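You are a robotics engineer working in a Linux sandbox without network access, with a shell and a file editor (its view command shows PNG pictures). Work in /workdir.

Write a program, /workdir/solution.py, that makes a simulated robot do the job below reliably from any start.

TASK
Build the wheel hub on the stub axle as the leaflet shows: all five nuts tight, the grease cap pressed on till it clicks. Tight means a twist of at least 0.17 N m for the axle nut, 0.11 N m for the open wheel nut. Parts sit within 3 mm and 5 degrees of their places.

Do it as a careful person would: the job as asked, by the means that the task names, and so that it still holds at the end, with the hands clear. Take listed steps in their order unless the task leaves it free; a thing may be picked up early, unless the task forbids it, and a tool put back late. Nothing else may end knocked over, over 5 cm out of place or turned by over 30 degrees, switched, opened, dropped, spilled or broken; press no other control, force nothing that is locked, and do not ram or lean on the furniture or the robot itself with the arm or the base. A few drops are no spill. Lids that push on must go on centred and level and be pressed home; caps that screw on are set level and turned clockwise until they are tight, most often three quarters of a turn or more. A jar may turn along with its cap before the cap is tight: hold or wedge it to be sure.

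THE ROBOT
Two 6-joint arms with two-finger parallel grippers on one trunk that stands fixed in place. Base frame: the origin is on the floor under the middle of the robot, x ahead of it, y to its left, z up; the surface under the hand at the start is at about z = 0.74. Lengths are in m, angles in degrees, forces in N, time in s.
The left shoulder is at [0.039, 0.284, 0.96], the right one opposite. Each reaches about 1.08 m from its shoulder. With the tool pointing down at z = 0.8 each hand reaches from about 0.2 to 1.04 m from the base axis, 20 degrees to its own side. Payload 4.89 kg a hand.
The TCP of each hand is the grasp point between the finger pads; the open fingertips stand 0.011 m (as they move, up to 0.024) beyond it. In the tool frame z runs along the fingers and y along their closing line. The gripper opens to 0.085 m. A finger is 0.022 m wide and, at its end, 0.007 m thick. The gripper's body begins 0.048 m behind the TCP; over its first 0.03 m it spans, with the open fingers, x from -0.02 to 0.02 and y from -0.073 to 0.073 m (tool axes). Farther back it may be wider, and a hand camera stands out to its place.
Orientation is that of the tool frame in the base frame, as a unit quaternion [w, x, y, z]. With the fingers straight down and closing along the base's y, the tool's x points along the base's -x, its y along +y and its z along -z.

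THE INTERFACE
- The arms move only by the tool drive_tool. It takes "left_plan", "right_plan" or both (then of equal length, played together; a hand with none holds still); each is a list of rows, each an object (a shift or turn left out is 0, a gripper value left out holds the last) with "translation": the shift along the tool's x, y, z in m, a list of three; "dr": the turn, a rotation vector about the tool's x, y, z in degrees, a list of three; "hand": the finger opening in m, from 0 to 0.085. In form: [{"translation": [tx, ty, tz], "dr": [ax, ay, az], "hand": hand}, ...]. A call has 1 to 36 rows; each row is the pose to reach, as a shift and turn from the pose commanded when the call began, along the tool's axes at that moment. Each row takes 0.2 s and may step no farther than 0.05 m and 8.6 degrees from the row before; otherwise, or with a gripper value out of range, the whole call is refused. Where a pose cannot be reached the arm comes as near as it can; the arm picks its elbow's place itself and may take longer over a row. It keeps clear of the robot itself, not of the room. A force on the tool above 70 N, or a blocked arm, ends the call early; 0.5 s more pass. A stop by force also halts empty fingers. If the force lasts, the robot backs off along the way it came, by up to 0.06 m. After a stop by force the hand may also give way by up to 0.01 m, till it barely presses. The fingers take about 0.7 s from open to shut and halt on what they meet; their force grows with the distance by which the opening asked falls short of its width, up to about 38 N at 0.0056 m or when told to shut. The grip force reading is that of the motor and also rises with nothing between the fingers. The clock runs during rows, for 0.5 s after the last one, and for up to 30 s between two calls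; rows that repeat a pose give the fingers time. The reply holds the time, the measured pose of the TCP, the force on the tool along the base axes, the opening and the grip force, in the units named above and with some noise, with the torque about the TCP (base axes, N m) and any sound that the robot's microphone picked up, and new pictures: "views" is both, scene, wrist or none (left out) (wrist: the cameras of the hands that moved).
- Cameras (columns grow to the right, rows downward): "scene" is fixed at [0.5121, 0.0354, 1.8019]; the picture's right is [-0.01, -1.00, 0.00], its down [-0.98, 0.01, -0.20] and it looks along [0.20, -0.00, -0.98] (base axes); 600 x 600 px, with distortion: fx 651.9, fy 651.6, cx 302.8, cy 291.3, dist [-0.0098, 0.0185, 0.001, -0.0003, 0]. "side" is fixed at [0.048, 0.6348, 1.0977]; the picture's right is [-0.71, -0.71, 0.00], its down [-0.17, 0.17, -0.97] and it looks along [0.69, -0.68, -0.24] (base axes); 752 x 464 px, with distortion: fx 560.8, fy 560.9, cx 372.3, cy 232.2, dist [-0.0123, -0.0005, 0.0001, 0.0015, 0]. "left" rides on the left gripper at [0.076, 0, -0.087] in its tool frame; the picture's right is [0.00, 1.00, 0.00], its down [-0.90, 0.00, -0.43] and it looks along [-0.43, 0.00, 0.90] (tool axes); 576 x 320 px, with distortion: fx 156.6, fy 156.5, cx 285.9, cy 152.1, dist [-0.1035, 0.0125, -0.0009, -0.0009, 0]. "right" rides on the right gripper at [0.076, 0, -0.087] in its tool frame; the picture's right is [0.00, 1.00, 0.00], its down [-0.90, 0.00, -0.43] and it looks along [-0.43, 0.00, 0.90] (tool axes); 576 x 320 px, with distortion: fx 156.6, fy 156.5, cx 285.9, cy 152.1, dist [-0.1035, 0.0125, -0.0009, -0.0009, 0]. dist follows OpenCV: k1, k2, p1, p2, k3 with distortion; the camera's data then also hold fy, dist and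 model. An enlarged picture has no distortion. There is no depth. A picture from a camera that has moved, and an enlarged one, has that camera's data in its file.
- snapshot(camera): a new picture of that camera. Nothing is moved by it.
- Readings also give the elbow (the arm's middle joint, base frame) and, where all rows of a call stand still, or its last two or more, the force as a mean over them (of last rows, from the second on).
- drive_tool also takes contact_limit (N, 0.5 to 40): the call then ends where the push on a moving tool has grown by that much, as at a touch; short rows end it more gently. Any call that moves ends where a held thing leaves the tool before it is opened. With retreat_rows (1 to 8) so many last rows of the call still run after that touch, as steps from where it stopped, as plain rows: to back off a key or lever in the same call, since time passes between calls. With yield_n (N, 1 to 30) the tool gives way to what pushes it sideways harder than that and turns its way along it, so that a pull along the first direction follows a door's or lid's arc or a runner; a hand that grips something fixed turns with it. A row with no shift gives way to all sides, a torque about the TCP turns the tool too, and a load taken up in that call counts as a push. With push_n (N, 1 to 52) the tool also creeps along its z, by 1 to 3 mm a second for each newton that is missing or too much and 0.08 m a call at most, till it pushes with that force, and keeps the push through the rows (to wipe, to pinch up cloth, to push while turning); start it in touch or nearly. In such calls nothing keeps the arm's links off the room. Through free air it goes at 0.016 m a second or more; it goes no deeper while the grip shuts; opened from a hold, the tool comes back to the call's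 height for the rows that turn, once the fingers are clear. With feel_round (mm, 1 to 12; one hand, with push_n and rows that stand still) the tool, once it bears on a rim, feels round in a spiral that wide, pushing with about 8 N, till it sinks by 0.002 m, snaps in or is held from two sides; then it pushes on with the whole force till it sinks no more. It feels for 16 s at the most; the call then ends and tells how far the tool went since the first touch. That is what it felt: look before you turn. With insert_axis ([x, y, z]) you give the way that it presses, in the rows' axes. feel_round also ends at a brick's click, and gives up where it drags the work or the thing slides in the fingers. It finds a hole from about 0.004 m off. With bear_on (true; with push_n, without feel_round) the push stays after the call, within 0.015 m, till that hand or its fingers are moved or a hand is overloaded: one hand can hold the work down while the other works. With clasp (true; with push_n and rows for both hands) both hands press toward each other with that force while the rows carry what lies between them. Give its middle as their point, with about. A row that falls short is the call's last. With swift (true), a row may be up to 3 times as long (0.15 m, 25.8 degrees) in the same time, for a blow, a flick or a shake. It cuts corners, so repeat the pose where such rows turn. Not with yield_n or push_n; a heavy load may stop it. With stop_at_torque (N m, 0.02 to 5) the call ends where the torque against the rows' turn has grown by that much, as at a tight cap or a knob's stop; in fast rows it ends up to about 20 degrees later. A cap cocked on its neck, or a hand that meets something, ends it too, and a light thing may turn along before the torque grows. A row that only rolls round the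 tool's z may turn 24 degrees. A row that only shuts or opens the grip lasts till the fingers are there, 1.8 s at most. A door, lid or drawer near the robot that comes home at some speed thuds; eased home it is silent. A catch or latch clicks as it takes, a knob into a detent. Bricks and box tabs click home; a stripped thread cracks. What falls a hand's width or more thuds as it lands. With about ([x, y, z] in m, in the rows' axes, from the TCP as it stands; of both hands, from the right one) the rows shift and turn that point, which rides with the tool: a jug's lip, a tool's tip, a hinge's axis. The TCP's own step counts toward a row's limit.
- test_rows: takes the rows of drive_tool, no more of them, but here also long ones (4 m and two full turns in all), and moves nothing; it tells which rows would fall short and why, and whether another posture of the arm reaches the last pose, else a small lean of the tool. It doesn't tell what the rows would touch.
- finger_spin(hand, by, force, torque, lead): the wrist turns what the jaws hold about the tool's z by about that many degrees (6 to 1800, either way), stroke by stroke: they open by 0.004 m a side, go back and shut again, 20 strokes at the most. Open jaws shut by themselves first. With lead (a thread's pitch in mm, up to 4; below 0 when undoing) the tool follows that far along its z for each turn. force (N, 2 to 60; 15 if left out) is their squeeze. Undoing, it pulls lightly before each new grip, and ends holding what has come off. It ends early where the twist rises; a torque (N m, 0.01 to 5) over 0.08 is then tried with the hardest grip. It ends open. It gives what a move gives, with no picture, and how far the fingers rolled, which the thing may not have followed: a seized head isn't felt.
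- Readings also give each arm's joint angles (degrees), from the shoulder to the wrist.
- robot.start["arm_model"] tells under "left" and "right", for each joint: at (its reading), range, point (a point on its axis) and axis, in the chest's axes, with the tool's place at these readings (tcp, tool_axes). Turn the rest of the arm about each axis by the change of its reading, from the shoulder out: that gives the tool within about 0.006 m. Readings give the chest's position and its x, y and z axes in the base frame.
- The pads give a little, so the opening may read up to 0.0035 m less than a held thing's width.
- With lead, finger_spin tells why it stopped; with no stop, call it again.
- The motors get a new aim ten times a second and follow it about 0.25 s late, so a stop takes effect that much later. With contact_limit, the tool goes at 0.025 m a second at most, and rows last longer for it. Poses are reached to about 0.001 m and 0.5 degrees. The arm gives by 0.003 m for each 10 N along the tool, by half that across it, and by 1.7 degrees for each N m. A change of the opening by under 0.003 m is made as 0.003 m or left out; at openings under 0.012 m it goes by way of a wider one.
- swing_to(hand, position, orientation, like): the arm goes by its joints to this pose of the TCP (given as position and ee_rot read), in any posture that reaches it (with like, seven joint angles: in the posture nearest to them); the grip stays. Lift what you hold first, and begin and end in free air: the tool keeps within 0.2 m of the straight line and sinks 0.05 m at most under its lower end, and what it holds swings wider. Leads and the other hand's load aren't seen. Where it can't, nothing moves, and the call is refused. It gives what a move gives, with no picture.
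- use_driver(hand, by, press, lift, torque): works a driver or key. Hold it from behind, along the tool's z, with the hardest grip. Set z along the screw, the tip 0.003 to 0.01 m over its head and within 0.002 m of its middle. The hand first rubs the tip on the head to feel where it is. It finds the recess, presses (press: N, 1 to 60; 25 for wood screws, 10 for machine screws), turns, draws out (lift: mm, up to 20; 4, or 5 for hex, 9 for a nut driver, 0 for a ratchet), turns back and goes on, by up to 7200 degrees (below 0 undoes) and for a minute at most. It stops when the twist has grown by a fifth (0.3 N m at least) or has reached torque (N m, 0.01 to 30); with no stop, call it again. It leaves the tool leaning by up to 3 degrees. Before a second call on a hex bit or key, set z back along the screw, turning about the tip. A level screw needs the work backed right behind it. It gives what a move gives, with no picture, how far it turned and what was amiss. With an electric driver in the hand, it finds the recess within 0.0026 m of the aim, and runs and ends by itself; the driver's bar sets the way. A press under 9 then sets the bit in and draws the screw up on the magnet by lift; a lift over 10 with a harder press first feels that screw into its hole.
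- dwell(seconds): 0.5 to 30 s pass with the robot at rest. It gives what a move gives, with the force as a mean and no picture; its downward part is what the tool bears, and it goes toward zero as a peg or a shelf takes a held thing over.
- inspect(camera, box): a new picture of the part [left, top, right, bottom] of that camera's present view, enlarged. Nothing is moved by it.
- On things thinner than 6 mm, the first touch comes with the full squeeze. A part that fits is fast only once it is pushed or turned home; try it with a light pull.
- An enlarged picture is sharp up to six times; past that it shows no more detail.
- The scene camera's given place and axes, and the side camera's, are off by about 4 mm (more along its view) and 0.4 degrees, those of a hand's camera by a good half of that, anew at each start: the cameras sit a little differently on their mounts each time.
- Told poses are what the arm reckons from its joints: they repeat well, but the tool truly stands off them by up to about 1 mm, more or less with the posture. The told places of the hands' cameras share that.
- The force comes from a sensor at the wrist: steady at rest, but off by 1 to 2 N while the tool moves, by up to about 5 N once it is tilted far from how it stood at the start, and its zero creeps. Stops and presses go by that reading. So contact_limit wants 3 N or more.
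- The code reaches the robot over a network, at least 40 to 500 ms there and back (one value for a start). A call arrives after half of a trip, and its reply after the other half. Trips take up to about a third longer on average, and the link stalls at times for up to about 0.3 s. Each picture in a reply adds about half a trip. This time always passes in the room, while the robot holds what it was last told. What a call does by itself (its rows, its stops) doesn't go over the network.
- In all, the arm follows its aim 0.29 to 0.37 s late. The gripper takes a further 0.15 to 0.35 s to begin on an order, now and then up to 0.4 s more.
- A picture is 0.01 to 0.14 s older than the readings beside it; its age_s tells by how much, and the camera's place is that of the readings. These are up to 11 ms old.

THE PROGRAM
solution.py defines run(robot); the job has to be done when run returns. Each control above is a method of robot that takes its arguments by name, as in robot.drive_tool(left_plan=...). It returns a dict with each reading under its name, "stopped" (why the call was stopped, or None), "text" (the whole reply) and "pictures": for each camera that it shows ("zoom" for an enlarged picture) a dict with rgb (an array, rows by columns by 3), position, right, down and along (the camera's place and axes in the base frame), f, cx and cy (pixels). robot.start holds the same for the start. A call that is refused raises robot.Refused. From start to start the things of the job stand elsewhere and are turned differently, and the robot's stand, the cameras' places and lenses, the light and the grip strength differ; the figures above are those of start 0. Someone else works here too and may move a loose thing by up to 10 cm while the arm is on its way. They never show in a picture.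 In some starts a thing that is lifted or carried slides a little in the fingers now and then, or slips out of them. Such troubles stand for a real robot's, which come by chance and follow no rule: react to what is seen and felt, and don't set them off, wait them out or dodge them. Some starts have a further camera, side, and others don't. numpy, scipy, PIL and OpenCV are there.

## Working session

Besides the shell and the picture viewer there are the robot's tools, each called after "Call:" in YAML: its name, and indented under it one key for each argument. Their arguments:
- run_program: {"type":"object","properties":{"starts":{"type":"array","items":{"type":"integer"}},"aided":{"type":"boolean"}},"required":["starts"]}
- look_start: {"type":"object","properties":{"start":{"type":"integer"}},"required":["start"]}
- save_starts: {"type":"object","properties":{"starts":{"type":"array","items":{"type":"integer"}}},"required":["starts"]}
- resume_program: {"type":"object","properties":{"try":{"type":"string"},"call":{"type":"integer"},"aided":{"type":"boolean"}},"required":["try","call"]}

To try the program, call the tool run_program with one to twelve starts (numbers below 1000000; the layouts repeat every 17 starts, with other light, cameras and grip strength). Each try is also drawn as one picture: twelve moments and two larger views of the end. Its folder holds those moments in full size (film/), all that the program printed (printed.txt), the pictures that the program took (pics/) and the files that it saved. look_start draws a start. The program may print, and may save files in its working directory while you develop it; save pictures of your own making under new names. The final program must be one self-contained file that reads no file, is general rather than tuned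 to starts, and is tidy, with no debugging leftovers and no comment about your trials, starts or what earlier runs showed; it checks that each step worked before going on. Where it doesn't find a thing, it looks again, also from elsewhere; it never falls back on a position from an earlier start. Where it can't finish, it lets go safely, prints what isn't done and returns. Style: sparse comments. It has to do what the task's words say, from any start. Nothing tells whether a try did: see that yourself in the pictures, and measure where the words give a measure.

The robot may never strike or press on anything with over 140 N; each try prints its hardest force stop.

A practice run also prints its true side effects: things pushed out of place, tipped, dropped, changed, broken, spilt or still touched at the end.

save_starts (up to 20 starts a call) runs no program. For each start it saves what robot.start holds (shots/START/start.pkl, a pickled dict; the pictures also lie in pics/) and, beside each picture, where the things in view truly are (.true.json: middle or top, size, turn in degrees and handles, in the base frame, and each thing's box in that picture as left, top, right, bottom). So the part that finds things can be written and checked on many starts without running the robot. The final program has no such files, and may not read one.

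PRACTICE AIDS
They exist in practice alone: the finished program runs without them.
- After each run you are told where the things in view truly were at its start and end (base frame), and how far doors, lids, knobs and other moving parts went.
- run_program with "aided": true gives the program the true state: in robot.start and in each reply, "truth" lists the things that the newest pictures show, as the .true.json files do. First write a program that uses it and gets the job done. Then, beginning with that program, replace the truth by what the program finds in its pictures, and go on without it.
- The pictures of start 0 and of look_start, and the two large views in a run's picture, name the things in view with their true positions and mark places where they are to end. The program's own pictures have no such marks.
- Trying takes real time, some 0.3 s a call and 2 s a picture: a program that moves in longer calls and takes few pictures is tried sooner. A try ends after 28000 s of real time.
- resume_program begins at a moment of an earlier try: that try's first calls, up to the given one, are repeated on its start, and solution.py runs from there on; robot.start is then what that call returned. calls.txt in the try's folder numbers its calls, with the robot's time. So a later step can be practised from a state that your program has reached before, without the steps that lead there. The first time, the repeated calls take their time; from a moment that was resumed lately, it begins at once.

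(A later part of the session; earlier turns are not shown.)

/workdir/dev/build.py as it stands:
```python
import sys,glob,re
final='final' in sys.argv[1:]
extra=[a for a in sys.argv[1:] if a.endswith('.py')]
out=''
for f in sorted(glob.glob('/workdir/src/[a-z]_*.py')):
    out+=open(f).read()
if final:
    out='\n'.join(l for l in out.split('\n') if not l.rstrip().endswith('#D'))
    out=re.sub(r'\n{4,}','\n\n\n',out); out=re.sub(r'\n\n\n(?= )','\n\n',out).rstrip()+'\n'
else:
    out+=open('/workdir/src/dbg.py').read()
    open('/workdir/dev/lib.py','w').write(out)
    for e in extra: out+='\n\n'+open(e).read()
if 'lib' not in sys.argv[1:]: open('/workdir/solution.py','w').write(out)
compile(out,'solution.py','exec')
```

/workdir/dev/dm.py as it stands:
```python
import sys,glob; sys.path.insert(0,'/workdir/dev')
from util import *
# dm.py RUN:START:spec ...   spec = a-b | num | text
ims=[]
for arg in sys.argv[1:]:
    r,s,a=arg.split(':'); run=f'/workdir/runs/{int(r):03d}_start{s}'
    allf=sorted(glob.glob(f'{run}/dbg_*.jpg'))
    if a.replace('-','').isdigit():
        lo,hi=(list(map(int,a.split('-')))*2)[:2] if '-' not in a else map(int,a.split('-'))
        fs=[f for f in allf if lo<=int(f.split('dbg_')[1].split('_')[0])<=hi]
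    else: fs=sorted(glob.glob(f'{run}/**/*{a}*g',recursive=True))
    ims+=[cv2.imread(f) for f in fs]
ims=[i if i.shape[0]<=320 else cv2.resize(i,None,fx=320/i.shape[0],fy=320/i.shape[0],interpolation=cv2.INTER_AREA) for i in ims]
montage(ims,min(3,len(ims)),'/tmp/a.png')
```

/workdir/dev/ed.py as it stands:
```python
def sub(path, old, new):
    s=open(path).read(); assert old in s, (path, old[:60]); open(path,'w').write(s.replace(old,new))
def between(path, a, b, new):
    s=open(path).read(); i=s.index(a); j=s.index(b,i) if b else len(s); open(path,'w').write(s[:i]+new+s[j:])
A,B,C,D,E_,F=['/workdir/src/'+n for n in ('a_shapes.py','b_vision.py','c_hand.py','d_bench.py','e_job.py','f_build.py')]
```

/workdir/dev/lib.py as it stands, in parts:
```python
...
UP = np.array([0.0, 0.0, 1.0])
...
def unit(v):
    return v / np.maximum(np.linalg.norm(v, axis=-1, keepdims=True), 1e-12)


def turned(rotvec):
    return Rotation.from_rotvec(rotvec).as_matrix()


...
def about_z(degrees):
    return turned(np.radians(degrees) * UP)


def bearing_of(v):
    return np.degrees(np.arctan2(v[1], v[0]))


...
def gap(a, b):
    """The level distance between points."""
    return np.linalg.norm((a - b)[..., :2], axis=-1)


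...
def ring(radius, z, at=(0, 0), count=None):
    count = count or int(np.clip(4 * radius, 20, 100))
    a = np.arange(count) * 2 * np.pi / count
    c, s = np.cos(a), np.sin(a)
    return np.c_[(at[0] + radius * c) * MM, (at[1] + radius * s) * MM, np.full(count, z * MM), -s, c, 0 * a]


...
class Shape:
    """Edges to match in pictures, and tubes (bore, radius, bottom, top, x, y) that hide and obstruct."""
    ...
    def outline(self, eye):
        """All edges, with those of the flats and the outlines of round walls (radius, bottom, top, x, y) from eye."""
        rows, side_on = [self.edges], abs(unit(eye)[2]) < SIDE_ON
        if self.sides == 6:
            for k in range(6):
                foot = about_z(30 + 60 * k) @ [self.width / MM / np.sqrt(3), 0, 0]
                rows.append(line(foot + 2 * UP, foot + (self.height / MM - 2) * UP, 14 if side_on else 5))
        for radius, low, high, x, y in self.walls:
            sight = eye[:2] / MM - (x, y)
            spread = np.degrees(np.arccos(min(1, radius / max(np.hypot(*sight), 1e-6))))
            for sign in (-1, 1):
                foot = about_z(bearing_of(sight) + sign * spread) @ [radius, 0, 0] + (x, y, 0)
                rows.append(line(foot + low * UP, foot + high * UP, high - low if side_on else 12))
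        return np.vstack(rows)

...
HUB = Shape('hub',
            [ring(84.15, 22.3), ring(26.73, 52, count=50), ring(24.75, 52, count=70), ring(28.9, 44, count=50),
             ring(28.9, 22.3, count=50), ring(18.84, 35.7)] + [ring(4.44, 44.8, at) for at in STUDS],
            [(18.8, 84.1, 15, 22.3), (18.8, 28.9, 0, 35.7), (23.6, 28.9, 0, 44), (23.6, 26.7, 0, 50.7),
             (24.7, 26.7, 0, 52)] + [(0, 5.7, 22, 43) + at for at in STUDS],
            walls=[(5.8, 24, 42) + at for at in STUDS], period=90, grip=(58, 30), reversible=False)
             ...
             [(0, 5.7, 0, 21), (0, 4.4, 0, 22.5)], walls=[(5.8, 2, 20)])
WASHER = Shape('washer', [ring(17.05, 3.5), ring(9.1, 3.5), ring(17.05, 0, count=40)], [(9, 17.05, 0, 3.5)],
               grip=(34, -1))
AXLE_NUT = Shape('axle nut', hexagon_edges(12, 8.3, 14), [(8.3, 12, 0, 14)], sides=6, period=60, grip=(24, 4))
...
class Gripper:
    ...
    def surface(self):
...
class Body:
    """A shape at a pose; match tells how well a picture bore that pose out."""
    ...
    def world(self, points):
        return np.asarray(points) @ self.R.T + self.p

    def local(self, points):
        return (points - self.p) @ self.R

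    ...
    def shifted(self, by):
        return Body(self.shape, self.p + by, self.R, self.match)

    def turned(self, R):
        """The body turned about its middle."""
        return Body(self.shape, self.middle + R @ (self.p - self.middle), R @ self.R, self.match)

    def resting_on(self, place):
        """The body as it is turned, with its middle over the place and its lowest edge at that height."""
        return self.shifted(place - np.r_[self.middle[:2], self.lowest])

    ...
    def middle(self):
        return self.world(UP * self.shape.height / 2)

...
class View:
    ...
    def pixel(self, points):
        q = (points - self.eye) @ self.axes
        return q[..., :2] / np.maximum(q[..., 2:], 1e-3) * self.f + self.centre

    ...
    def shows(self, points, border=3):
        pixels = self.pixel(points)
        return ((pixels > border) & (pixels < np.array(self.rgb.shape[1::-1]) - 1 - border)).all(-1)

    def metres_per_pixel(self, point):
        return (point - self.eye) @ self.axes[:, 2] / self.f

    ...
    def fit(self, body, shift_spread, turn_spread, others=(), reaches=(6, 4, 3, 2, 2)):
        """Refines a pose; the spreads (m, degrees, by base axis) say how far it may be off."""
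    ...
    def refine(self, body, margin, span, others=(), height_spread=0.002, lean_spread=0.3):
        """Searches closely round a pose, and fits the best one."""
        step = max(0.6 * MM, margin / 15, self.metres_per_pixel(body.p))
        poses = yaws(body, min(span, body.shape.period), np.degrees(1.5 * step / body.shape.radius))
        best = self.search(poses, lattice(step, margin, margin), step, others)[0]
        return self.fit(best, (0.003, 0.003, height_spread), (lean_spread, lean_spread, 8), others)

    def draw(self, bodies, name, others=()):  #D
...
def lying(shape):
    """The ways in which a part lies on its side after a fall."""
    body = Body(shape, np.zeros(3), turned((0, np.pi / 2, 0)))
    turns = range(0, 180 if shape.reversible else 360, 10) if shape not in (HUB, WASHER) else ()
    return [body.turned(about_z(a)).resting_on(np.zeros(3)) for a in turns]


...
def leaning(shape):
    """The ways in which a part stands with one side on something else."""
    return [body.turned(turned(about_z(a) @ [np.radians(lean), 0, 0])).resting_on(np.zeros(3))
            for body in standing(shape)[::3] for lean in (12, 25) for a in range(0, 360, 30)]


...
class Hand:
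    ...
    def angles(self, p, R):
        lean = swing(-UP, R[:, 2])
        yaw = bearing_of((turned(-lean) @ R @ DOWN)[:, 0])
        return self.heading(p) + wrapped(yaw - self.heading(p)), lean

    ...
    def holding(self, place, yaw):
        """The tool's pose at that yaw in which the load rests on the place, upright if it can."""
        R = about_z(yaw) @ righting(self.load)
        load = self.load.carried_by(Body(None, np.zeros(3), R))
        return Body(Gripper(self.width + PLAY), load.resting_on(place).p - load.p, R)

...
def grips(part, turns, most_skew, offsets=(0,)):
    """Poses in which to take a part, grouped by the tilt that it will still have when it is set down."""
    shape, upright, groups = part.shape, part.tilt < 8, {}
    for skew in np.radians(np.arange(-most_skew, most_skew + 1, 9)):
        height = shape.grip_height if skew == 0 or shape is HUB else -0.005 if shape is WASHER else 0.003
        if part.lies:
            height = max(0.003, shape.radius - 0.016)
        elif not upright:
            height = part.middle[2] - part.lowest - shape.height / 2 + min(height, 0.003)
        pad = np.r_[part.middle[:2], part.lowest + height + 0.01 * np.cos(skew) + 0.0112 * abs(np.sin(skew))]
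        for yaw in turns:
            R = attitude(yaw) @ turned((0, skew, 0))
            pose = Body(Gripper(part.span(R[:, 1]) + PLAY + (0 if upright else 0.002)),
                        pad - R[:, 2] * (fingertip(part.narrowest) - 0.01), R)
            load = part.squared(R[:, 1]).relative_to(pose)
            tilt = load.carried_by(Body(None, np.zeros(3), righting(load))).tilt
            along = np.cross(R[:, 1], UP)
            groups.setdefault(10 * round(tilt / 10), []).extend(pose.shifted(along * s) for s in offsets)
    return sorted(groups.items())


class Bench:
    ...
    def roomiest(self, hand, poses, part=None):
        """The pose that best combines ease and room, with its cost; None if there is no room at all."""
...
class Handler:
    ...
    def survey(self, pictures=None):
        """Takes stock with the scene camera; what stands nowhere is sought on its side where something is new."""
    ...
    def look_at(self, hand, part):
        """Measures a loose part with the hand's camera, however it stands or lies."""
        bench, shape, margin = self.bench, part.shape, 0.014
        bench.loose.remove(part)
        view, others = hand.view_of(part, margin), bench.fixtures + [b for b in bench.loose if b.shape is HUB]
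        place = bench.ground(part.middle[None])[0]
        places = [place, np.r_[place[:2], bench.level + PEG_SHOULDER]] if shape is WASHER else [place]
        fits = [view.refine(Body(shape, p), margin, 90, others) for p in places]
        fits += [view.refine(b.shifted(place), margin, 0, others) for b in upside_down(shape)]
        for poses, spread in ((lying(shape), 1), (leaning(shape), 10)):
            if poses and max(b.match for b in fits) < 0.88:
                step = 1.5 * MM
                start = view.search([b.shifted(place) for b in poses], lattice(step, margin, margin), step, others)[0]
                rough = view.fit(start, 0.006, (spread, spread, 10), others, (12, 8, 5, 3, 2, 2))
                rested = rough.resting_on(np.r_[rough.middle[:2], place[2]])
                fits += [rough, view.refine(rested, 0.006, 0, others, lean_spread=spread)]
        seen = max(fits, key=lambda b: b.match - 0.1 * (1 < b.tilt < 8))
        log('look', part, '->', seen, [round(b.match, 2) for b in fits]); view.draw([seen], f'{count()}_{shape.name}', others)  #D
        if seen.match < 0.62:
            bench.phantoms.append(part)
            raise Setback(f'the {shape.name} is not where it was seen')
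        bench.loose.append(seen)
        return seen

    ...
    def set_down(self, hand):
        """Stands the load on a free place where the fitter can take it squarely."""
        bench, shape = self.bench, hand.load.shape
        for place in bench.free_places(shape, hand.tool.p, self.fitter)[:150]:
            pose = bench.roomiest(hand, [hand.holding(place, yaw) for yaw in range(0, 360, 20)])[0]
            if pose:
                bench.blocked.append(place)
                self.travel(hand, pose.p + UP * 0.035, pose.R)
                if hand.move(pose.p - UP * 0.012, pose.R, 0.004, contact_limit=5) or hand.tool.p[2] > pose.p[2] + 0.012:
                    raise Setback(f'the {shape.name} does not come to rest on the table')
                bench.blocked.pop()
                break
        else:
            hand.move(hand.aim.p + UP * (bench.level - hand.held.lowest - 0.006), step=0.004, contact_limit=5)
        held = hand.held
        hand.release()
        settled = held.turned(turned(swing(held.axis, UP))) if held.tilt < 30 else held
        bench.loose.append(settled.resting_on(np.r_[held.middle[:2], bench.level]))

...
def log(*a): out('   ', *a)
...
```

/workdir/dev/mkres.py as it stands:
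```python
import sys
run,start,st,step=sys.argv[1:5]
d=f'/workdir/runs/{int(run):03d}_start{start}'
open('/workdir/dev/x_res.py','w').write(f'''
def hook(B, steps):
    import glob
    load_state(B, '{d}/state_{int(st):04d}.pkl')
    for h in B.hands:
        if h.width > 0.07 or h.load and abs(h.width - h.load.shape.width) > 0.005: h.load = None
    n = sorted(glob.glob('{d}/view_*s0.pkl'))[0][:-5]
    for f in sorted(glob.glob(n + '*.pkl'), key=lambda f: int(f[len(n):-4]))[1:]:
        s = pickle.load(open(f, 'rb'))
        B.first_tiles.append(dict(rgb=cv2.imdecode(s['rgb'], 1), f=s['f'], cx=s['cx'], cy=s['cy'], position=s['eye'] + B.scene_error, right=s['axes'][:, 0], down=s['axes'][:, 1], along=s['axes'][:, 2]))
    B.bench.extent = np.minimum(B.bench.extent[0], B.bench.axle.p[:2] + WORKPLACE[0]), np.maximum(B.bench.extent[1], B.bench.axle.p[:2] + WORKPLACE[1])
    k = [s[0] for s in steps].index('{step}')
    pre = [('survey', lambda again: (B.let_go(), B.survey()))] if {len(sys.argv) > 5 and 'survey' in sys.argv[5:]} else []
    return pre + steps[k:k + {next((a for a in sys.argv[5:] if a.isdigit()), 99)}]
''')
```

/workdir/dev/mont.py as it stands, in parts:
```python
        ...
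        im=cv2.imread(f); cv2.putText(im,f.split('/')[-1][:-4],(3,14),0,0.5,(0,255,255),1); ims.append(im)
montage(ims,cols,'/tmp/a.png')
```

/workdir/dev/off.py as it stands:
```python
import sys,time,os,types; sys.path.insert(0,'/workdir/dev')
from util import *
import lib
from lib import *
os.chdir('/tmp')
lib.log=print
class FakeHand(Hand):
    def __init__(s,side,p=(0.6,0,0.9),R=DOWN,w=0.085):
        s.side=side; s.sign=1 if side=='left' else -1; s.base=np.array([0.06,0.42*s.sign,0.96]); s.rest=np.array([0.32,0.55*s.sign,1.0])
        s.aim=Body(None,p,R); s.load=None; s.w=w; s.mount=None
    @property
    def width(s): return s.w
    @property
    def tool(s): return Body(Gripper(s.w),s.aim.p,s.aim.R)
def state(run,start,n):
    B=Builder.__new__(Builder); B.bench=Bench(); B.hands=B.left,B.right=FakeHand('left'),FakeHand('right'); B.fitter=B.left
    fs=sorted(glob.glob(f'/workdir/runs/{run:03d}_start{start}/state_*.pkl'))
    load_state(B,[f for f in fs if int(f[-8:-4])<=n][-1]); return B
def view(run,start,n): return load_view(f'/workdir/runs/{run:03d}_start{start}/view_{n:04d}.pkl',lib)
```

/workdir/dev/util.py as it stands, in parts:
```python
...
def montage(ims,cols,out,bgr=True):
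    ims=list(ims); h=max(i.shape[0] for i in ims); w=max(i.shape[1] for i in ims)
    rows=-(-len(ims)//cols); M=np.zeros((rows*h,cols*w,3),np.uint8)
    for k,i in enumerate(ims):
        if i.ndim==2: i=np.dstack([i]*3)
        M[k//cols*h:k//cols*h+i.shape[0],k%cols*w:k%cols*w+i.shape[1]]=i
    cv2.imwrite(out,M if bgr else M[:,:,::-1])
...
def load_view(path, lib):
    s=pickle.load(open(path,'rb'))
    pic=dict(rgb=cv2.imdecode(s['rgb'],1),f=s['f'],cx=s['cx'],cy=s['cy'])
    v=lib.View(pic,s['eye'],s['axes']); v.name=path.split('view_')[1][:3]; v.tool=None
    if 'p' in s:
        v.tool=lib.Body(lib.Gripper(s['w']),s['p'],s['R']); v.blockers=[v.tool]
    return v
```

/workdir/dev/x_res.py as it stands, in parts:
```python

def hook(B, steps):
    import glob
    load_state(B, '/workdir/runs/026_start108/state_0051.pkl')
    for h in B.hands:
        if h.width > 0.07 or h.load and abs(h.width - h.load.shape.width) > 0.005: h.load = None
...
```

```bash
cd /workdir && ls runs/034_start162 | grep "s[0-9]*.pkl\|state" | head -40 | tr '\n' ' '; sed -n '1,200p' dev/util.py; python3 - <<'EOF'
import sys,glob; sys.path.insert(0,'/workdir/dev')
from off import *
T=np.array([0.728,-0.031,0.757])
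ims=[]
for f in sorted(glob.glob('/workdir/runs/034_start162/view_*.pkl')):
    n=int(f.split('view_')[1][:4])
    if n<166 or n>330: continue
    v=load_view(f,lib)
    if v.shows(T[None],25)[0]:
        u=v.pixel(T).astype(int); r=int(0.05/v.metres_per_pixel(T))
        im=cv2.getRectSubPix(v.rgb,(2*r,2*r),tuple(map(float,u)))[:,:,::-1]
        im=cv2.resize(im,(220,220),interpolation=cv2.INTER_CUBIC); cv2.putText(im,f[-12:-4],(3,14),0,.5,(0,255,255))
        ims.append(im)
print(len(ims))
montage(ims[:18],6,'/tmp/a.png')
EOF
```

```text
state_0000.pkl state_0021.pkl state_0039.pkl state_0057.pkl state_0111.pkl state_0129.pkl state_0152.pkl state_0165.pkl state_0241.pkl state_0318.pkl state_0396.pkl state_0419.pkl state_0496.pkl state_0573.pkl state_0651.pkl state_0728.pkl state_0805.pkl view_0021s0.pkl view_0021s1.pkl view_0021s10.pkl view_0021s11.pkl view_0021s12.pkl view_0021s2.pkl view_0021s3.pkl view_0021s4.pkl view_0021s5.pkl view_0021s6.pkl view_0021s7.pkl view_0021s8.pkl view_0021s9.pkl view_0071s0.pkl view_0071s1.pkl view_0071s10.pkl view_0071s11.pkl view_0071s12.pkl view_0071s2.pkl view_0071s3.pkl view_0071s4.pkl view_0071s5.pkl view_0071s6.pkl import json, glob, pickle, cv2, numpy as np
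def loadpic(path):
    path=path[:-4] if path.endswith('.png') else path
    d=json.load(open(path+'.json'))
    for k in ('position','right','down','along','dist'):
        if k in d: d[k]=np.array(d[k],float)
    d['rgb']=cv2.imread(path+'.png')[:,:,::-1].copy()
    return d
def truth(i):
    th={}
    for f in glob.glob(f'/workdir/shots/{i}/pics/*.true.json'):
        for t in json.load(open(f))['things']:
            th[(t['name'],tuple(t['centre']))]=t
    return list(th.values())
def proj(p,P):
    P=np.asarray(P,float)-p['position']
    z=P@p['along']; x=P@p['right']/z; y=P@p['down']/z
    if 'dist' in p:
        k1,k2,p1,p2,k3=p['dist']; r=x*x+y*y; g=1+k1*r+k2*r*r+k3*r**3
        x,y=x*g+2*p1*x*y+p2*(r+2*x*x), y*g+p1*(r+2*y*y)+2*p2*x*y
    return np.stack([x*p['f']+p['cx'],y*p.get('fy',p['f'])+p['cy']],-1)
def back(p,uv,z):
    uv=np.asarray(uv,float).reshape(-1,1,2)
    K=np.array([[p['f'],0,p['cx']],[0,p.get('fy',p['f']),p['cy']],[0,0,1]])
    n=cv2.undistortPoints(uv,K,p.get('dist',np.zeros(5))).reshape(-1,2)
    d=n[:,:1]*p['right']+n[:,1:]*p['down']+p['along']
    return p['position']+d*((z-p['position'][2])/d[:,2:])
def montage(ims,cols,out,bgr=True):
    ims=list(ims); h=max(i.shape[0] for i in ims); w=max(i.shape[1] for i in ims)
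    rows=-(-len(ims)//cols); M=np.zeros((rows*h,cols*w,3),np.uint8)
    for k,i in enumerate(ims):
        if i.ndim==2: i=np.dstack([i]*3)
        M[k//cols*h:k//cols*h+i.shape[0],k%cols*w:k%cols*w+i.shape[1]]=i
    cv2.imwrite(out,M if bgr else M[:,:,::-1])
def plane_view(p,origin,ex,ey,xr,yr,res,grid=None):
    xs=np.arange(xr[0],xr[1],res); ys=np.arange(yr[1],yr[0],-res)
    X,Y=np.meshgrid(xs,ys)
    P=np.asarray(origin)+X[...,None]*np.asarray(ex)+Y[...,None]*np.asarray(ey)
    uv=proj(p,P).astype(np.float32)
    im=cv2.remap(p['rgb'],uv[...,0],uv[...,1],cv2.INTER_CUBIC)[:,:,::-1].copy()
    if grid:
        ov=im.copy()
        for x in np.arange(np.ceil(xr[0]/grid),xr[1]/grid):
            u=int(round((x*grid-xr[0])/res)); cv2.line(ov,(u,0),(u,im.shape[0]),(0,255,255),1)
            if x%2==0: cv2.putText(im,'%g'%round(x*grid*1000,1),(u+2,12),0,0.4,(0,0,255),1); cv2.putText(ov,'%g'%round(x*grid*1000,1),(u+2,12),0,0.4,(0,0,255),1)
        for y in np.arange(np.ceil(yr[0]/grid),yr[1]/grid):
            v=int(round((yr[1]-y*grid)/res)); cv2.line(ov,(0,v),(im.shape[1],v),(0,255,255),1)
            if y%2==0: cv2.putText(im,'%g'%round(y*grid*1000,1),(2,v-2),0,0.4,(0,0,255),1); cv2.putText(ov,'%g'%round(y*grid*1000,1),(2,v-2),0,0.4,(0,0,255),1)
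        im=cv2.addWeighted(im,0.7,ov,0.3,0)
    return im
def profile(p,c,xr,yr,res,grid=0.005):
    d=np.asarray(c)-p['position']; d[2]=0; d/=np.linalg.norm(d)
    return plane_view(p,c,[d[1],-d[0],0],[0,0,1],xr,yr,res,grid)

def load_view(path, lib):
    s=pickle.load(open(path,'rb'))
    pic=dict(rgb=cv2.imdecode(s['rgb'],1),f=s['f'],cx=s['cx'],cy=s['cy'])
    v=lib.View(pic,s['eye'],s['axes']); v.name=path.split('view_')[1][:3]; v.tool=None
    if 'p' in s:
        v.tool=lib.Body(lib.Gripper(s['w']),s['p'],s['R']); v.blockers=[v.tool]
    return v
24
```

View /tmp/a.png

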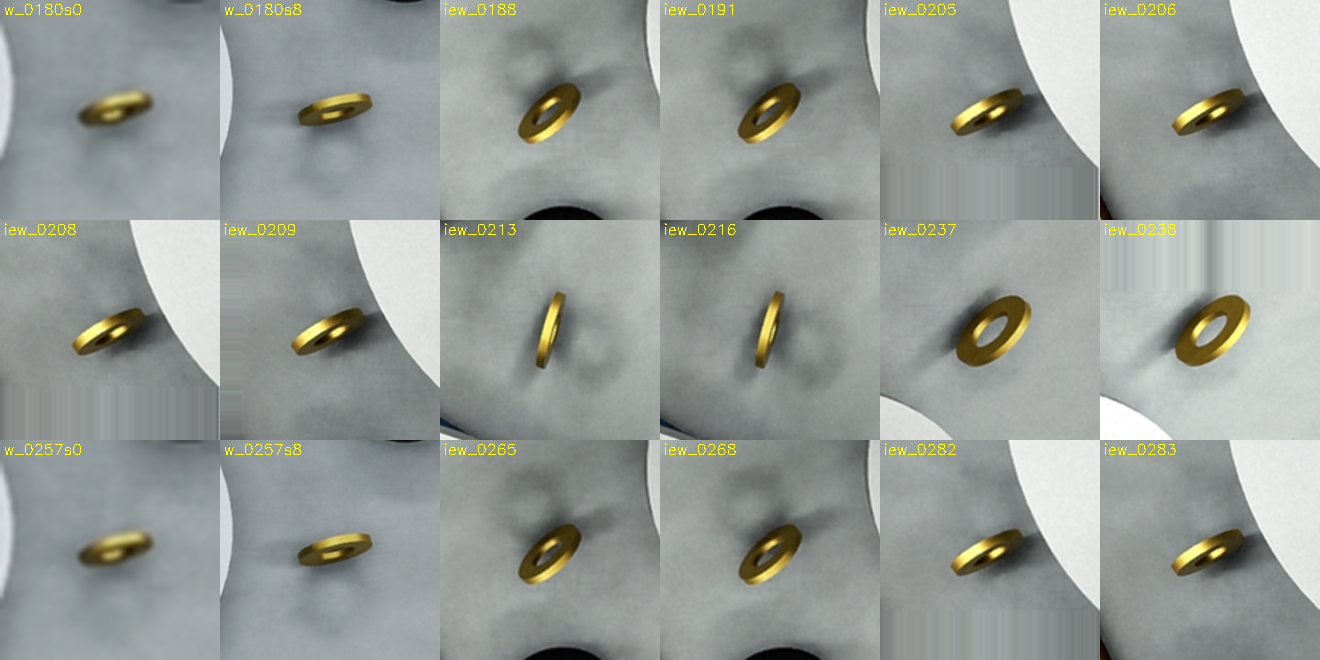

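```bash
cd /workdir && cp -r src src_old10 && cat > /tmp/e2.py <<'EOF'
import sys; sys.path.insert(0,'/workdir/dev')
from ed import *
sub(B,'''if shape not in (HUB, WASHER) else ()''','''if shape is not HUB else ()''')
sub(A,'''WASHER = Shape('washer', [ring(17.05, 3.5), ring(9.1, 3.5), ring(17.05, 0, count=40)], [(9, 17.05, 0, 3.5)],
               grip=(34, -1))''','''WASHER = Shape('washer', [ring(17.05, 3.5), ring(9.1, 3.5), ring(17.05, 0, count=40), ring(9.1, 0, count=20)],
               [(9, 17.05, 0, 3.5)], grip=(34, -1))''')
sub(E_,'''            pose = bench.roomiest(hand, [hand.holding(place, yaw) for yaw in range(0, 360, 20)])[0]
''','''            poses = [hand.holding(place, yaw) for yaw in range(0, 360, 20)]
            sunk = max(0, bench.level - poses[0].world(poses[0].shape.surface())[:, 2].min())
            pose = bench.roomiest(hand, [pose.shifted(UP * sunk) for pose in poses])[0]
''')
EOF
python3 /tmp/e2.py && python3 dev/build.py lib && cat > /tmp/t1.py <<'EOF'
import sys,glob; sys.path.insert(0,'/workdir/dev')
from off import *
d='/workdir/runs/034_start162'
B=state(34,162,165); b=B.bench
def pics(n):
    out=[]
    for k in range(13):
        s=pickle.load(open(f'{d}/view_{n:04d}s{k}.pkl','rb'))
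        out.append(dict(rgb=cv2.imdecode(s['rgb'],1),f=s['f'],cx=s['cx'],cy=s['cy'],position=s['eye']+B.scene_error,right=s['axes'][:,0],down=s['axes'][:,1],along=s['axes'][:,2]))
    return out
lib.keep=lambda *a:None
B.first_tiles=pics(21)[1:]
B.survey(pics(180))
w=[x for x in b.loose if x.shape is WASHER][0]; print(w,w.middle,w.tilt)
for h in B.hands:
    g,c=b.grip(h,w,False); print(h.side,g,c,g and (g.room,g.shape.opening,h.angles(g.p,g.R)))
for n in (188,205,208,213,216,237):
    v=view(34,162,n)
    class H: 
        def view_of(s,*a): return v
    b.loose=[x for x in b.loose if x.shape is not WASHER]+[w]
    try: s=B.look_at(H(),w); print(n,(s.middle*1000).round(1),round(s.tilt,1),round(bearing_of(s.axis),1))
    except Setback as e: print(n,e)
EOF
python3 /tmp/t1.py 2>&1 | cut -c1-280
```

```text
hub <hub [720.9  99.1 780.1] yaw 44.7 lean [0. 0.] m 0.00> -> <hub [719.5  98.2 782.5] yaw 44.9 lean [ 0.1 -0.3] m 0.86>
stock grease cap(816,-64,740 0.91) peg(749,-146,740 0.84) wheel nut(628,-195,740 0.95) wheel nut(563,148,740 0.94) wheel nut(766,-281,740 0.94) axle nut(619,186,740 0.92) wheel nut(564,58,740 0.92)
stock washer(728,-33,740 T 1.00) grease cap(816,-64,740 0.91) peg(749,-146,740 0.84) wheel nut(628,-195,740 0.95) wheel nut(563,148,740 0.94) wheel nut(766,-281,740 0.94) axle nut(619,186,740 0.92) wheel nut(564,58,740 0.92)
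<washer [726.7 -33.6 757.1] yaw 17.3 lean [-23.1  87. ] m 1.00> [ 0.73 -0.03  0.76] 89.9677302933069
left <tool [728.4 -33.2 767.3] yaw -75.1 lean [ 0. -0.] m 0.00> 95.99611651618545 (np.float64(0.016176179571952116), np.float64(0.018519204994562707), (np.float64(104.86941154748787), array([ 0., -0.,  0.])))
right <tool [728.4 -33.2 767.3] yaw -75.1 lean [ 0. -0.] m 0.00> 94.62568486474473 (np.float64(0.016176179571952116), np.float64(0.018519204994562707), (np.float64(104.86941154748784), array([ 0., -0.,  0.])))
look <washer [726.7 -33.6 757.1] yaw 17.3 lean [-23.1  87. ] m 1.00> -> <washer [727.3 -32.7 757.1] yaw 17.1 lean [-23.   86.9] m 1.00> [0.45, 0.45, 1.0, 1.0]
188 [729.  -32.3 757.1] 89.9 14.8
look <washer [726.7 -33.6 757.1] yaw 17.3 lean [-23.1  87. ] m 1.00> -> <washer [733.  -31.1 759. ] yaw 37.6 lean [-57.   69.6] m 0.53> [0.28, 0.28, 0.53, 0.38, 0.5, 0.52]
205 the washer is not where it was seen
look <washer [726.7 -33.6 757.1] yaw 17.3 lean [-23.1  87. ] m 1.00> -> <washer [732.9 -29.6 758.2] yaw 42.1 lean [-59.3  67.5] m 0.52> [0.32, 0.32, 0.52, 0.43, 0.44, 0.5]
208 the washer is not where it was seen
look <washer [726.7 -33.6 757.1] yaw 17.3 lean [-23.1  87. ] m 1.00> -> <washer [726.5 -31.4 756.8] yaw 11.9 lean [-22.7  86.9] m 0.87> [0.29, 0.35, 0.87, 0.8, 0.22, 0.31]
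213 [728.2 -31.  756.8] 89.8 14.6
look <washer [726.7 -33.6 757.1] yaw 17.3 lean [-23.1  87. ] m 1.00> -> <washer [726.4 -31.2 757.1] yaw 12.9 lean [-22.7  86.7] m 0.89> [0.3, 0.41, 0.85, 0.89]
216 [728.1 -30.7 757.1] 89.7 14.7
look <washer [726.7 -33.6 757.1] yaw 17.3 lean [-23.1  87. ] m 1.00> -> <washer [725.3 -31.9 756. ] yaw 12.7 lean [-23.4  86.7] m 0.89> [0.49, 0.5, 0.89, 0.88]
237 [727.  -31.4 756. ] 89.8 15.1
```

```bash
cd /workdir && cat >> /tmp/t1.py <<'EOF'
ims=[]
T=Body(WASHER,w.p+np.array([0,0.002,0]),w.R)
for n in (205,206,208,209):
    v=view(34,162,n)
    f=v.refine(T,0.008,0,lean_spread=1); print(n,f,v.metres_per_pixel(T.p),v.pixel(T.p),unit(T.local(v.eye)))
    ims.append(v.draw([f],'x'))
montage(ims,2,'/tmp/a.png')
EOF
python3 /tmp/t1.py 2>&1 | tail -4| cut -c1-280
```

```text
205 <washer [726.8 -32.4 757.2] yaw -166.6 lean [ 23.7 -86.8] m 0.95> 0.0006670813171239055 [115.19 278.94] [-0.88  0.45  0.19]
206 <washer [726.9 -32.3 757.1] yaw -165.4 lean [ 23.8 -86.7] m 0.97> 0.0005920320567437237 [ 90.73 144.79] [-0.88  0.45  0.19]
208 <washer [726.8 -32.3 757.1] yaw 67.3 lean [-23.9  86.8] m 0.93> 0.000661096657677741 [ 91.94 278.72] [-0.88  0.45  0.19]
209 <washer [726.8 -32.5 757. ] yaw -166.6 lean [ 23.7 -86.8] m 0.97> 0.0005879159440534418 [ 66.39 143.53] [-0.88  0.45  0.19]
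```

View /tmp/a.png

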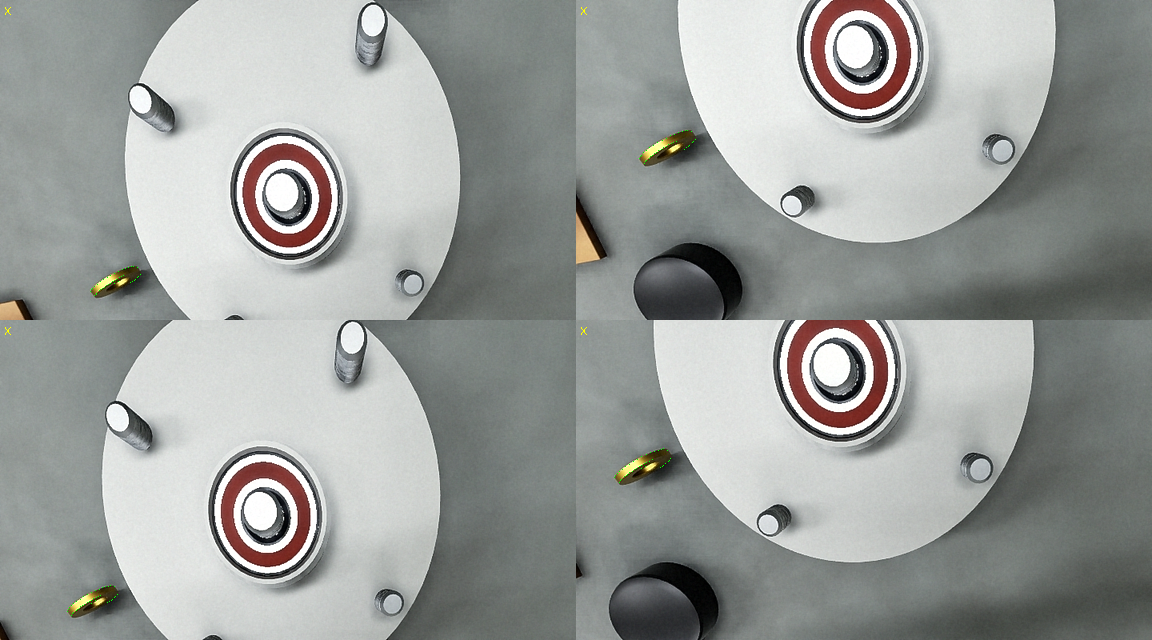

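```bash
cd /workdir && cat > /tmp/e3.py <<'EOF'
import sys; sys.path.insert(0,'/workdir/dev')
from ed import *
sub(E_,'''        for poses, spread in ((lying(shape), 1), (leaning(shape), 10)):
''','''        if part.lies:
            fits.append(view.refine(part, margin, 0, others, lean_spread=1))
        for poses, spread in ((lying(shape), 1), (leaning(shape), 10)):
''')
EOF
python3 /tmp/e3.py && python3 dev/build.py lib && python3 /tmp/t1.py 2>&1 | grep -v "^look\|^stock\|^hub" | head -9 | cut -c1-120
cat > /tmp/t2.py <<'EOF'
import sys,glob,re; sys.path.insert(0,'/workdir/dev')
from off import *
OLD=Shape('washer', [ring(17.05, 3.5), ring(9.1, 3.5), ring(17.05, 0, count=40)], [(9, 17.05, 0, 3.5)], grip=(34, -1))
res={}
for d in sorted(glob.glob('/workdir/runs/03[34]_start*')):
    run,start=int(d.split('/')[-1][:3]),int(d.split('start')[1])
    L=open(d+'/log.txt').read().split('\n'); n=0
    for l in L:
        m=re.match(r'\[(\d+)\]',l)
        if m: n=int(m.group(1))
        m=re.match(r'\s+(look|spindle|load) .*?<washer \[([^\]]*)\] yaw (\S+) lean \[([^\]]*)\] m (\S+)>(?! ->)',l)
        if not m or float(m.group(5))<0.7: continue
        fs=sorted(glob.glob(d+f'/view_{n+1:04d}.pkl'))
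        if not fs: continue
        v=load_view(fs[0],lib); p=np.array(m.group(2).split(),float)/1000
        B=state(run,start,n); others=B.bench.fixtures
        if m.group(1)=='load':
            lean=np.radians(np.array(m.group(4).split(),float)); c=v.tool.world(p)
            R=np.eye(3); p=c
        a,b=[v.fit(Body(S,p),0.003,2,others) for S in (OLD,WASHER)]
        res.setdefault(m.group(1),[]).append((a.match,b.match,np.linalg.norm(a.p-b.p)*1000,gap(a.p,b.p)*1000))
for k,r in res.items():
    r=np.array(r); print(k,len(r),'min',r.min(0),'med',np.median(r,0),'max',r.max(0))
EOF
python3 /tmp/t2.py; grep -n "^16[4-7] " runs/034_start162/calls.txt; python3 dev/mkres.py 34 162 165 "washer" survey 2 && python3 dev/build.py dev/x_res.py
```

```text
<washer [726.7 -33.6 757.1] yaw 17.3 lean [-23.1  87. ] m 1.00> [ 0.73 -0.03  0.76] 89.9677302933069
left <tool [728.4 -33.2 767.3] yaw -75.1 lean [ 0. -0.] m 0.00> 95.99611651618545 (np.float64(0.016176179571952116), np.
right <tool [728.4 -33.2 767.3] yaw -75.1 lean [ 0. -0.] m 0.00> 94.62568486474473 (np.float64(0.016176179571952116), np
188 [728.9 -32.2 757.2] 89.9 15.1
205 [728.5 -31.8 757.2] 89.9 -164.9
208 [728.5 -31.7 757.2] 90.0 -164.8
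213 [728.2 -31.  756.8] 89.8 14.6
216 [728.1 -30.7 757.1] 89.7 14.7
237 [727.  -31.4 756. ] 89.8 15.1
look 33 min [0.88 0.83 0.   0.  ] med [0.98 0.94 0.01 0.01] max [1.   0.97 0.02 0.02]
load 23 min [0.88 0.87 0.   0.  ] med [0.95 0.93 0.03 0.02] max [0.97 0.96 0.14 0.11]
spindle 24 min [0.86 0.84 0.   0.  ] med [0.92 0.91 0.01 0.01] max [0.96 0.95 0.03 0.02]
164:164 347.9 s drive_tool
165:165 350.4 s drive_tool
166:166 351.9 s drive_tool
167:167 356.5 s drive_tool
```

```bash
cd /workdir && cp src_old10/a_shapes.py src/a_shapes.py && python3 dev/build.py lib && python3 /tmp/t1.py 2>&1 | grep -v "^hub" | head -17 | sed 's/look.*-> //' | cut -c1-130; python3 dev/build.py dev/x_res.py
```

```text
stock grease cap(816,-64,740 0.91) peg(749,-146,740 0.84) wheel nut(628,-195,740 0.95) wheel nut(563,148,740 0.94) wheel nut(766,-
stock washer(729,-33,740 T 1.00) grease cap(816,-64,740 0.91) peg(749,-146,740 0.84) wheel nut(628,-195,740 0.95) wheel nut(563,14
<washer [726.8 -33.5 757.1] yaw 12.8 lean [-23.6  86.8] m 1.00> [ 0.73 -0.03  0.76] 89.95770858536204
left <tool [728.5 -33.1 767.3] yaw -74.8 lean [ 0. -0.] m 0.00> 96.0137166329911 (np.float64(0.016174792692550004), np.float64(0.0
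right <tool [728.5 -33.1 767.3] yaw -74.8 lean [ 0. -0.] m 0.00> 94.64341041556433 (np.float64(0.016174792692550004), np.float64(0
<washer [727.2 -32.7 757.2] yaw 13.9 lean [-23.4  86.8] m 1.00> [0.44, 0.41, 1.0]
188 [728.9 -32.2 757.2] 89.9 15.1
<washer [726.8 -32.5 757.1] yaw -162.2 lean [ 23.7 -86.8] m 0.95> [0.28, 0.28, 0.95]
205 [728.5 -32.  757.1] 90.0 -164.7
<washer [726.8 -32.2 757.2] yaw -160.4 lean [ 23.7 -86.8] m 0.95> [0.35, 0.34, 0.95]
208 [728.5 -31.7 757.2] 90.0 -164.7
<washer [726.4 -31.2 757.1] yaw 12.6 lean [-22.7  86.8] m 0.88> [0.29, 0.33, 0.86, 0.86, 0.88]
213 [728.1 -30.8 757.1] 89.7 14.7
<washer [726.4 -31.2 757.1] yaw 13.9 lean [-22.7  86.9] m 0.90> [0.3, 0.39, 0.9]
216 [728.  -30.7 757.1] 89.8 14.7
<washer [725.8 -31.6 756.8] yaw 14.1 lean [-23.3  86.8] m 0.88> [0.48, 0.36, 0.88]
237 [727.5 -31.2 756.8] 89.9 15.0
```

Call:
resume_program:
  try: "034_start162"
  call: 165

```text
start 162: the program ran to its end; ended at 979 s after 381 calls; force stops 0; side effects: none; picture: runs/035_start162/film.png
truly, at the start (base frame, m): sealed bearing middle [0.651, -0.113, 0.747], turned -54.0 degrees; sealed bearing middle [0.729, -0.059, 0.747], turned -85.0 degrees; spacer tube middle [0.828, 0.056, 0.751], turned -89.0 degrees; wheel hub middle [0.685, 0.317, 0.766], turned 175.0 degrees; thrust washer middle [0.748, -0.144, 0.759], turned -94.0 degrees; axle nut middle [0.62, 0.187, 0.747], turned 118.0 degrees; grease cap middle [0.815, -0.063, 0.756], turned 174.0 degrees; open wheel nut middle [0.61, 0.075, 0.749], turned -161.0 degrees; open wheel nut middle [0.613, 0.128, 0.749], turned -143.0 degrees; open wheel nut middle [0.764, -0.278, 0.749], turned 92.0 degrees; open wheel nut middle [0.628, -0.193, 0.749], turned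 -43.0 degrees; washer peg middle [0.748, -0.144, 0.751], turned -94.0 degrees
truly, at the end (base frame, m): sealed bearing middle [0.72, 0.1, 0.787], turned -40.0 degrees; sealed bearing middle [0.72, 0.1, 0.823], turned -62.0 degrees; spacer tube middle [0.72, 0.1, 0.805], turned -105.0 degrees; wheel hub middle [0.72, 0.1, 0.806], turned 180.0 degrees; thrust washer middle [0.728, -0.031, 0.757], turned -75.0 degrees; axle nut middle [0.62, 0.187, 0.747], turned 118.0 degrees; grease cap middle [0.815, -0.063, 0.756], turned 174.0 degrees; open wheel nut middle [0.564, 0.06, 0.749], turned -170.0 degrees; open wheel nut middle [0.564, 0.15, 0.749], turned -150.0 degrees; open wheel nut middle [0.764, -0.278, 0.749], turned 92.0 degrees; open wheel nut middle [0.628, -0.193, 0.749], turned -43.0 degrees
Looking again: the washer is not where it was seen.
Looking again: the washer is not where it was seen.
Looking again: the washer is not where it was seen.
Looking again: the washer is not where it was seen.
Looking again: the washer is not where it was seen.
Looking again: the washer is not where it was seen.
Looking again: the washer is not where it was seen.
Looking again: the washer is not where it was seen.
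Looking again: the washer is not where it was seen.
Not done: washer, axle nut (the washer is not where it was seen).
```

```bash
cd /workdir && grep -v "^    stock" runs/035_start162/log.txt | head -16 | cut -c1-240; python3 dev/dm.py 35:162:washer; python3 - <<'EOF'
import cv2
a=cv2.imread('/tmp/a.png'); cv2.imwrite('/tmp/a.png',a[:320])
EOF
```

```text
    ===== survey
[1] 353.6 L drive_ n1 h30  [726.3  39.9 890.6] yaw -34.3 [-4.3 -6.2] F [-0.5 -0.4 -0.2] T [ 0.03 -0.07  0.01] w 30.0 g 0.1 
[2] 358.1 L drive_ n18 h85  [319.7 550.5 998.8] yaw 0.1 [-0.1 -0. ] F [-0.3 -0.1 -0.5] T [ 0.04 -0.05 -0.01] w 85.1 g 0.0 
    hub <hub [720.9  99.1 780.1] yaw 44.7 lean [0. 0.] m 0.00> -> <hub [719.4  98.2 782.5] yaw 44.9 lean [ 0.1 -0.3] m 0.86>
    ===== washer
    grip <tool [728.5 -33.1 767.3] yaw -74.7 lean [ 0. -0.] m 0.00> room 16.2
[16] 382.9 R drive_ n18 h19  [728.3 -32.8 889.8] yaw 105.0 [0.1 0.1] F [-0.1 -0.4 -0.9] T [ 0.05 -0.02  0.01] w 18.8 g 0.0 
[17] 386.4 R drive_ n13  {'contact_limit': 8} [728.8 -33.3 832.3] yaw 105.4 [0.1 0.1] F [ 0.1 -0.1  0. ] T [0.02 0.01 0.01] w 18.8 g 0.1 
    look <washer [726.8 -33.5 757.1] yaw 12.9 lean [-23.7  86.8] m 1.00> -> <washer [730.6 -40.1 757.1] yaw 12.0 lean [-20.6  87.5] m 0.31> [0.16, 0.2, 0.31, 0.18, 0.19, 0.22, 0.17]
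    SETBACK the washer is not where it was seen
[19] 388.6 R drive_ n1 h32  [728.8 -33.3 832.4] yaw 105.4 [0.1 0.1] F [ 0.1 -0.   0. ] T [-0.01  0.03  0.01] w 31.9 g 0.1 
[20] 390.5 R drive_ n5   [728.8 -33.  889.2] yaw 105.4 [0.1 0.1] F [ 0.1 -0.7 -0.8] T [ 0.09  0.02 -0.01] w 31.9 g 0.1 
[21] 395.0 R drive_ n18 h85  [ 319.9 -549.7  999.9] yaw -0.1 [ 0.2 -0.2] F [ 0.4  0.5 -0.8] T [-0.06  0.05  0.01] w 84.8 g 0.1 
    hub <hub [720.9  99.1 780.1] yaw 44.9 lean [0. 0.] m 0.00> -> <hub [719.4  98.2 782.5] yaw 44.9 lean [ 0.1 -0.3] m 0.86>
[35] 420.0 L drive_ n17 h85  [720.6  99.  904.9] yaw -16.0 [0.1 0.1] F [-0.7 -0.4 -0.3] T [ 0.06 -0.11 -0.01] w 85.1 g 0.2 
    spindle <washer [722.1  98.4 829.7] yaw 44.2 lean [0.8 1.4] m 0.31> off [ 1.23 -0.74 -0.35]
```

View /tmp/a.png

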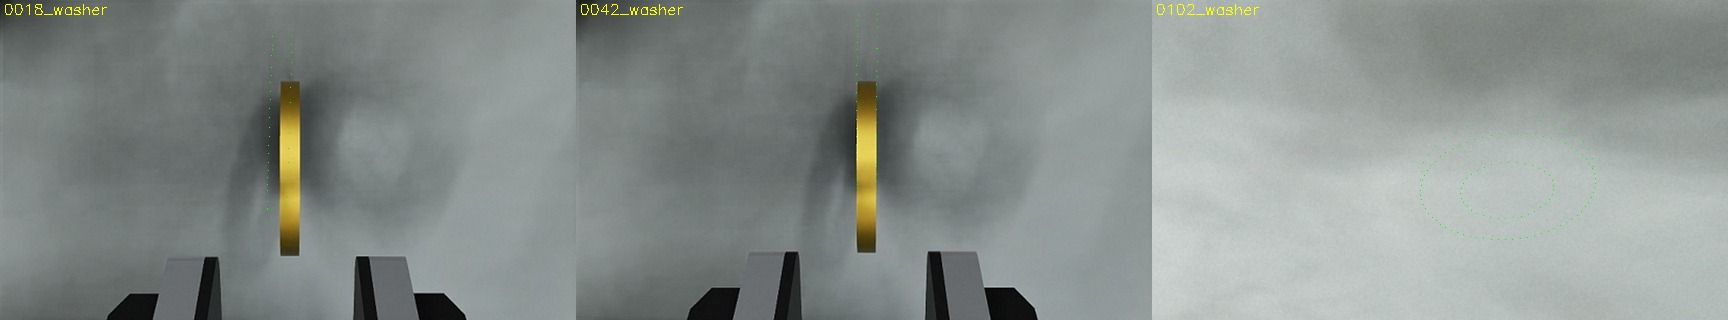

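```bash
cd /workdir && cat > /tmp/e4.py <<'EOF'
import sys; sys.path.insert(0,'/workdir/dev')
from ed import *
sub(A,'''[(9, 17.05, 0, 3.5)],
               grip=(34, -1))''','''[(9, 17.05, 0, 3.5)],
               walls=[(17.05, 0.5, 3)], grip=(34, -1))''')
sub(A,'''high - low if side_on else 12))''','''max(8, high - low) if side_on else 12))''')
EOF
python3 /tmp/e4.py && python3 dev/build.py lib && python3 /tmp/t1.py 2>&1 | grep -v "^hub\|^look\|^left\|^right" | head -9 | cut -c1-130; python3 /tmp/t2.py; cat > /tmp/t3.py <<'EOF'
import sys,glob; sys.path.insert(0,'/workdir/dev')
from off import *
B=state(34,162,165); b=B.bench
w=Body(WASHER,np.zeros(3),turned((0,np.pi/2,0))).turned(about_z(15)).resting_on(np.array([0.7285,-0.033,b.level]))
ims=[]
for n in (18,42):
    v=view(35,162,n)
    class H: 
        def view_of(s,*a): return v
    for prior in (w,w.shifted([0.004,-0.008,0]).turned(about_z(8)),Body(WASHER,np.r_[w.middle[:2],b.level])):
        b.loose=[prior]
        try: s=B.look_at(H(),prior); print(n,(s.middle*1000).round(1),round(s.tilt,1),round(bearing_of(s.axis),1),s.match)
        except Setback as e: print(n,e)
EOF
python3 /tmp/t3.py | sed 's/look.*-> //'
```

```text
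stock grease cap(816,-64,740 0.91) peg(749,-146,740 0.84) wheel nut(628,-195,740 0.95) wheel nut(563,148,740 0.94) wheel nut(766,-
stock washer(729,-33,740 T 0.98) grease cap(816,-64,740 0.91) peg(749,-146,740 0.84) wheel nut(628,-195,740 0.95) wheel nut(563,14
<washer [726.9 -33.4 757.1] yaw 17.5 lean [-23.3  86.9] m 0.98> [ 0.73 -0.03  0.76] 89.9602323044114
188 [729.  -32.1 756.9] 89.9 15.2
205 [728.5 -32.  756.8] 89.9 -164.8
208 [728.4 -31.9 756.8] 90.0 -164.8
213 [728.2 -30.9 756.9] 89.8 14.5
216 [728.1 -31.  756.8] 89.8 14.6
237 [727.3 -31.3 756.6] 89.9 15.0
look 33 min [0.88 0.9  0.01 0.01] med [0.98 0.98 0.09 0.04] max [1.   1.   0.27 0.18]
load 23 min [0.88 0.89 0.   0.  ] med [0.95 0.95 0.   0.  ] max [0.97 0.97 0.23 0.13]
spindle 24 min [0.86 0.89 0.01 0.01] med [0.92 0.93 0.05 0.02] max [0.96 0.97 0.17 0.08]
<washer [726.2 -31.3 756.2] yaw -166.3 lean [ 23.5 -86.9] m 1.00> [0.18, 0.22, 1.0]
18 [727.8 -30.9 756.2] 90.0 -164.9 1.0
<washer [726.  -31.2 755.9] yaw -166.9 lean [ 23.7 -86.3] m 0.98> [0.25, 0.19, 0.47, 0.98, 0.98]
18 [727.7 -30.8 755.9] 89.5 -164.6 0.9838709677419355
<washer [724.6 -29.5 753. ] yaw 9.8 lean [-15.   88.7] m 0.52> [0.18, 0.22, 0.52, 0.45, 0.17, 0.19]
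18 the washer is not where it was seen
<washer [725.9 -31.3 756. ] yaw -164.6 lean [ 23.6 -86.5] m 1.00> [0.19, 0.18, 1.0]
42 [727.6 -30.8 756. ] 89.7 -164.7 1.0
<washer [725.9 -31.2 755.7] yaw -167.0 lean [ 23.7 -86.5] m 0.98> [0.2, 0.2, 0.44, 0.98, 0.98]
42 [727.6 -30.7 755.7] 89.6 -164.7 0.9838709677419355
<washer [726.2 -31.1 755.7] yaw 16.8 lean [-22.4  86.3] m 0.98> [0.19, 0.18, 0.98, 0.98]
42 [727.9 -30.6 755.7] 89.2 14.6 0.9821428571428571
```

```bash
cd /workdir && python3 dev/build.py dev/x_res.py
```

```text
(no output)
```

Call:
resume_program:
  try: "034_start162"
  call: 165

```text
start 162: the program ran to its end; ended at 654 s after 84 calls; force stops 0; side effects: none; picture: runs/036_start162/film.png
truly, at the start (base frame, m): sealed bearing middle [0.651, -0.113, 0.747], turned -54.0 degrees; sealed bearing middle [0.729, -0.059, 0.747], turned -85.0 degrees; spacer tube middle [0.828, 0.056, 0.751], turned -89.0 degrees; wheel hub middle [0.685, 0.317, 0.766], turned 175.0 degrees; thrust washer middle [0.748, -0.144, 0.759], turned -94.0 degrees; axle nut middle [0.62, 0.187, 0.747], turned 118.0 degrees; grease cap middle [0.815, -0.063, 0.756], turned 174.0 degrees; open wheel nut middle [0.61, 0.075, 0.749], turned -161.0 degrees; open wheel nut middle [0.613, 0.128, 0.749], turned -143.0 degrees; open wheel nut middle [0.764, -0.278, 0.749], turned 92.0 degrees; open wheel nut middle [0.628, -0.193, 0.749], turned -43.0 degrees; washer peg middle [0.748, -0.144, 0.751], turned -94.0 degrees
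truly, at the end (base frame, m): sealed bearing middle [0.72, 0.1, 0.823], turned -67.0 degrees; wheel hub middle [0.72, 0.1, 0.806], turned 179.0 degrees; thrust washer middle [0.72, 0.1, 0.832], turned -73.0 degrees; axle nut middle [0.72, 0.1, 0.84], turned 103.0 degrees; grease cap middle [0.815, -0.063, 0.756], turned 174.0 degrees; open wheel nut middle [0.564, 0.06, 0.749], turned -170.0 degrees; open wheel nut middle [0.564, 0.15, 0.749], turned -150.0 degrees; open wheel nut middle [0.764, -0.278, 0.749], turned 92.0 degrees; open wheel nut middle [0.628, -0.193, 0.749], turned -43.0 degrees
Looking again: the washer is not where it was seen.
```

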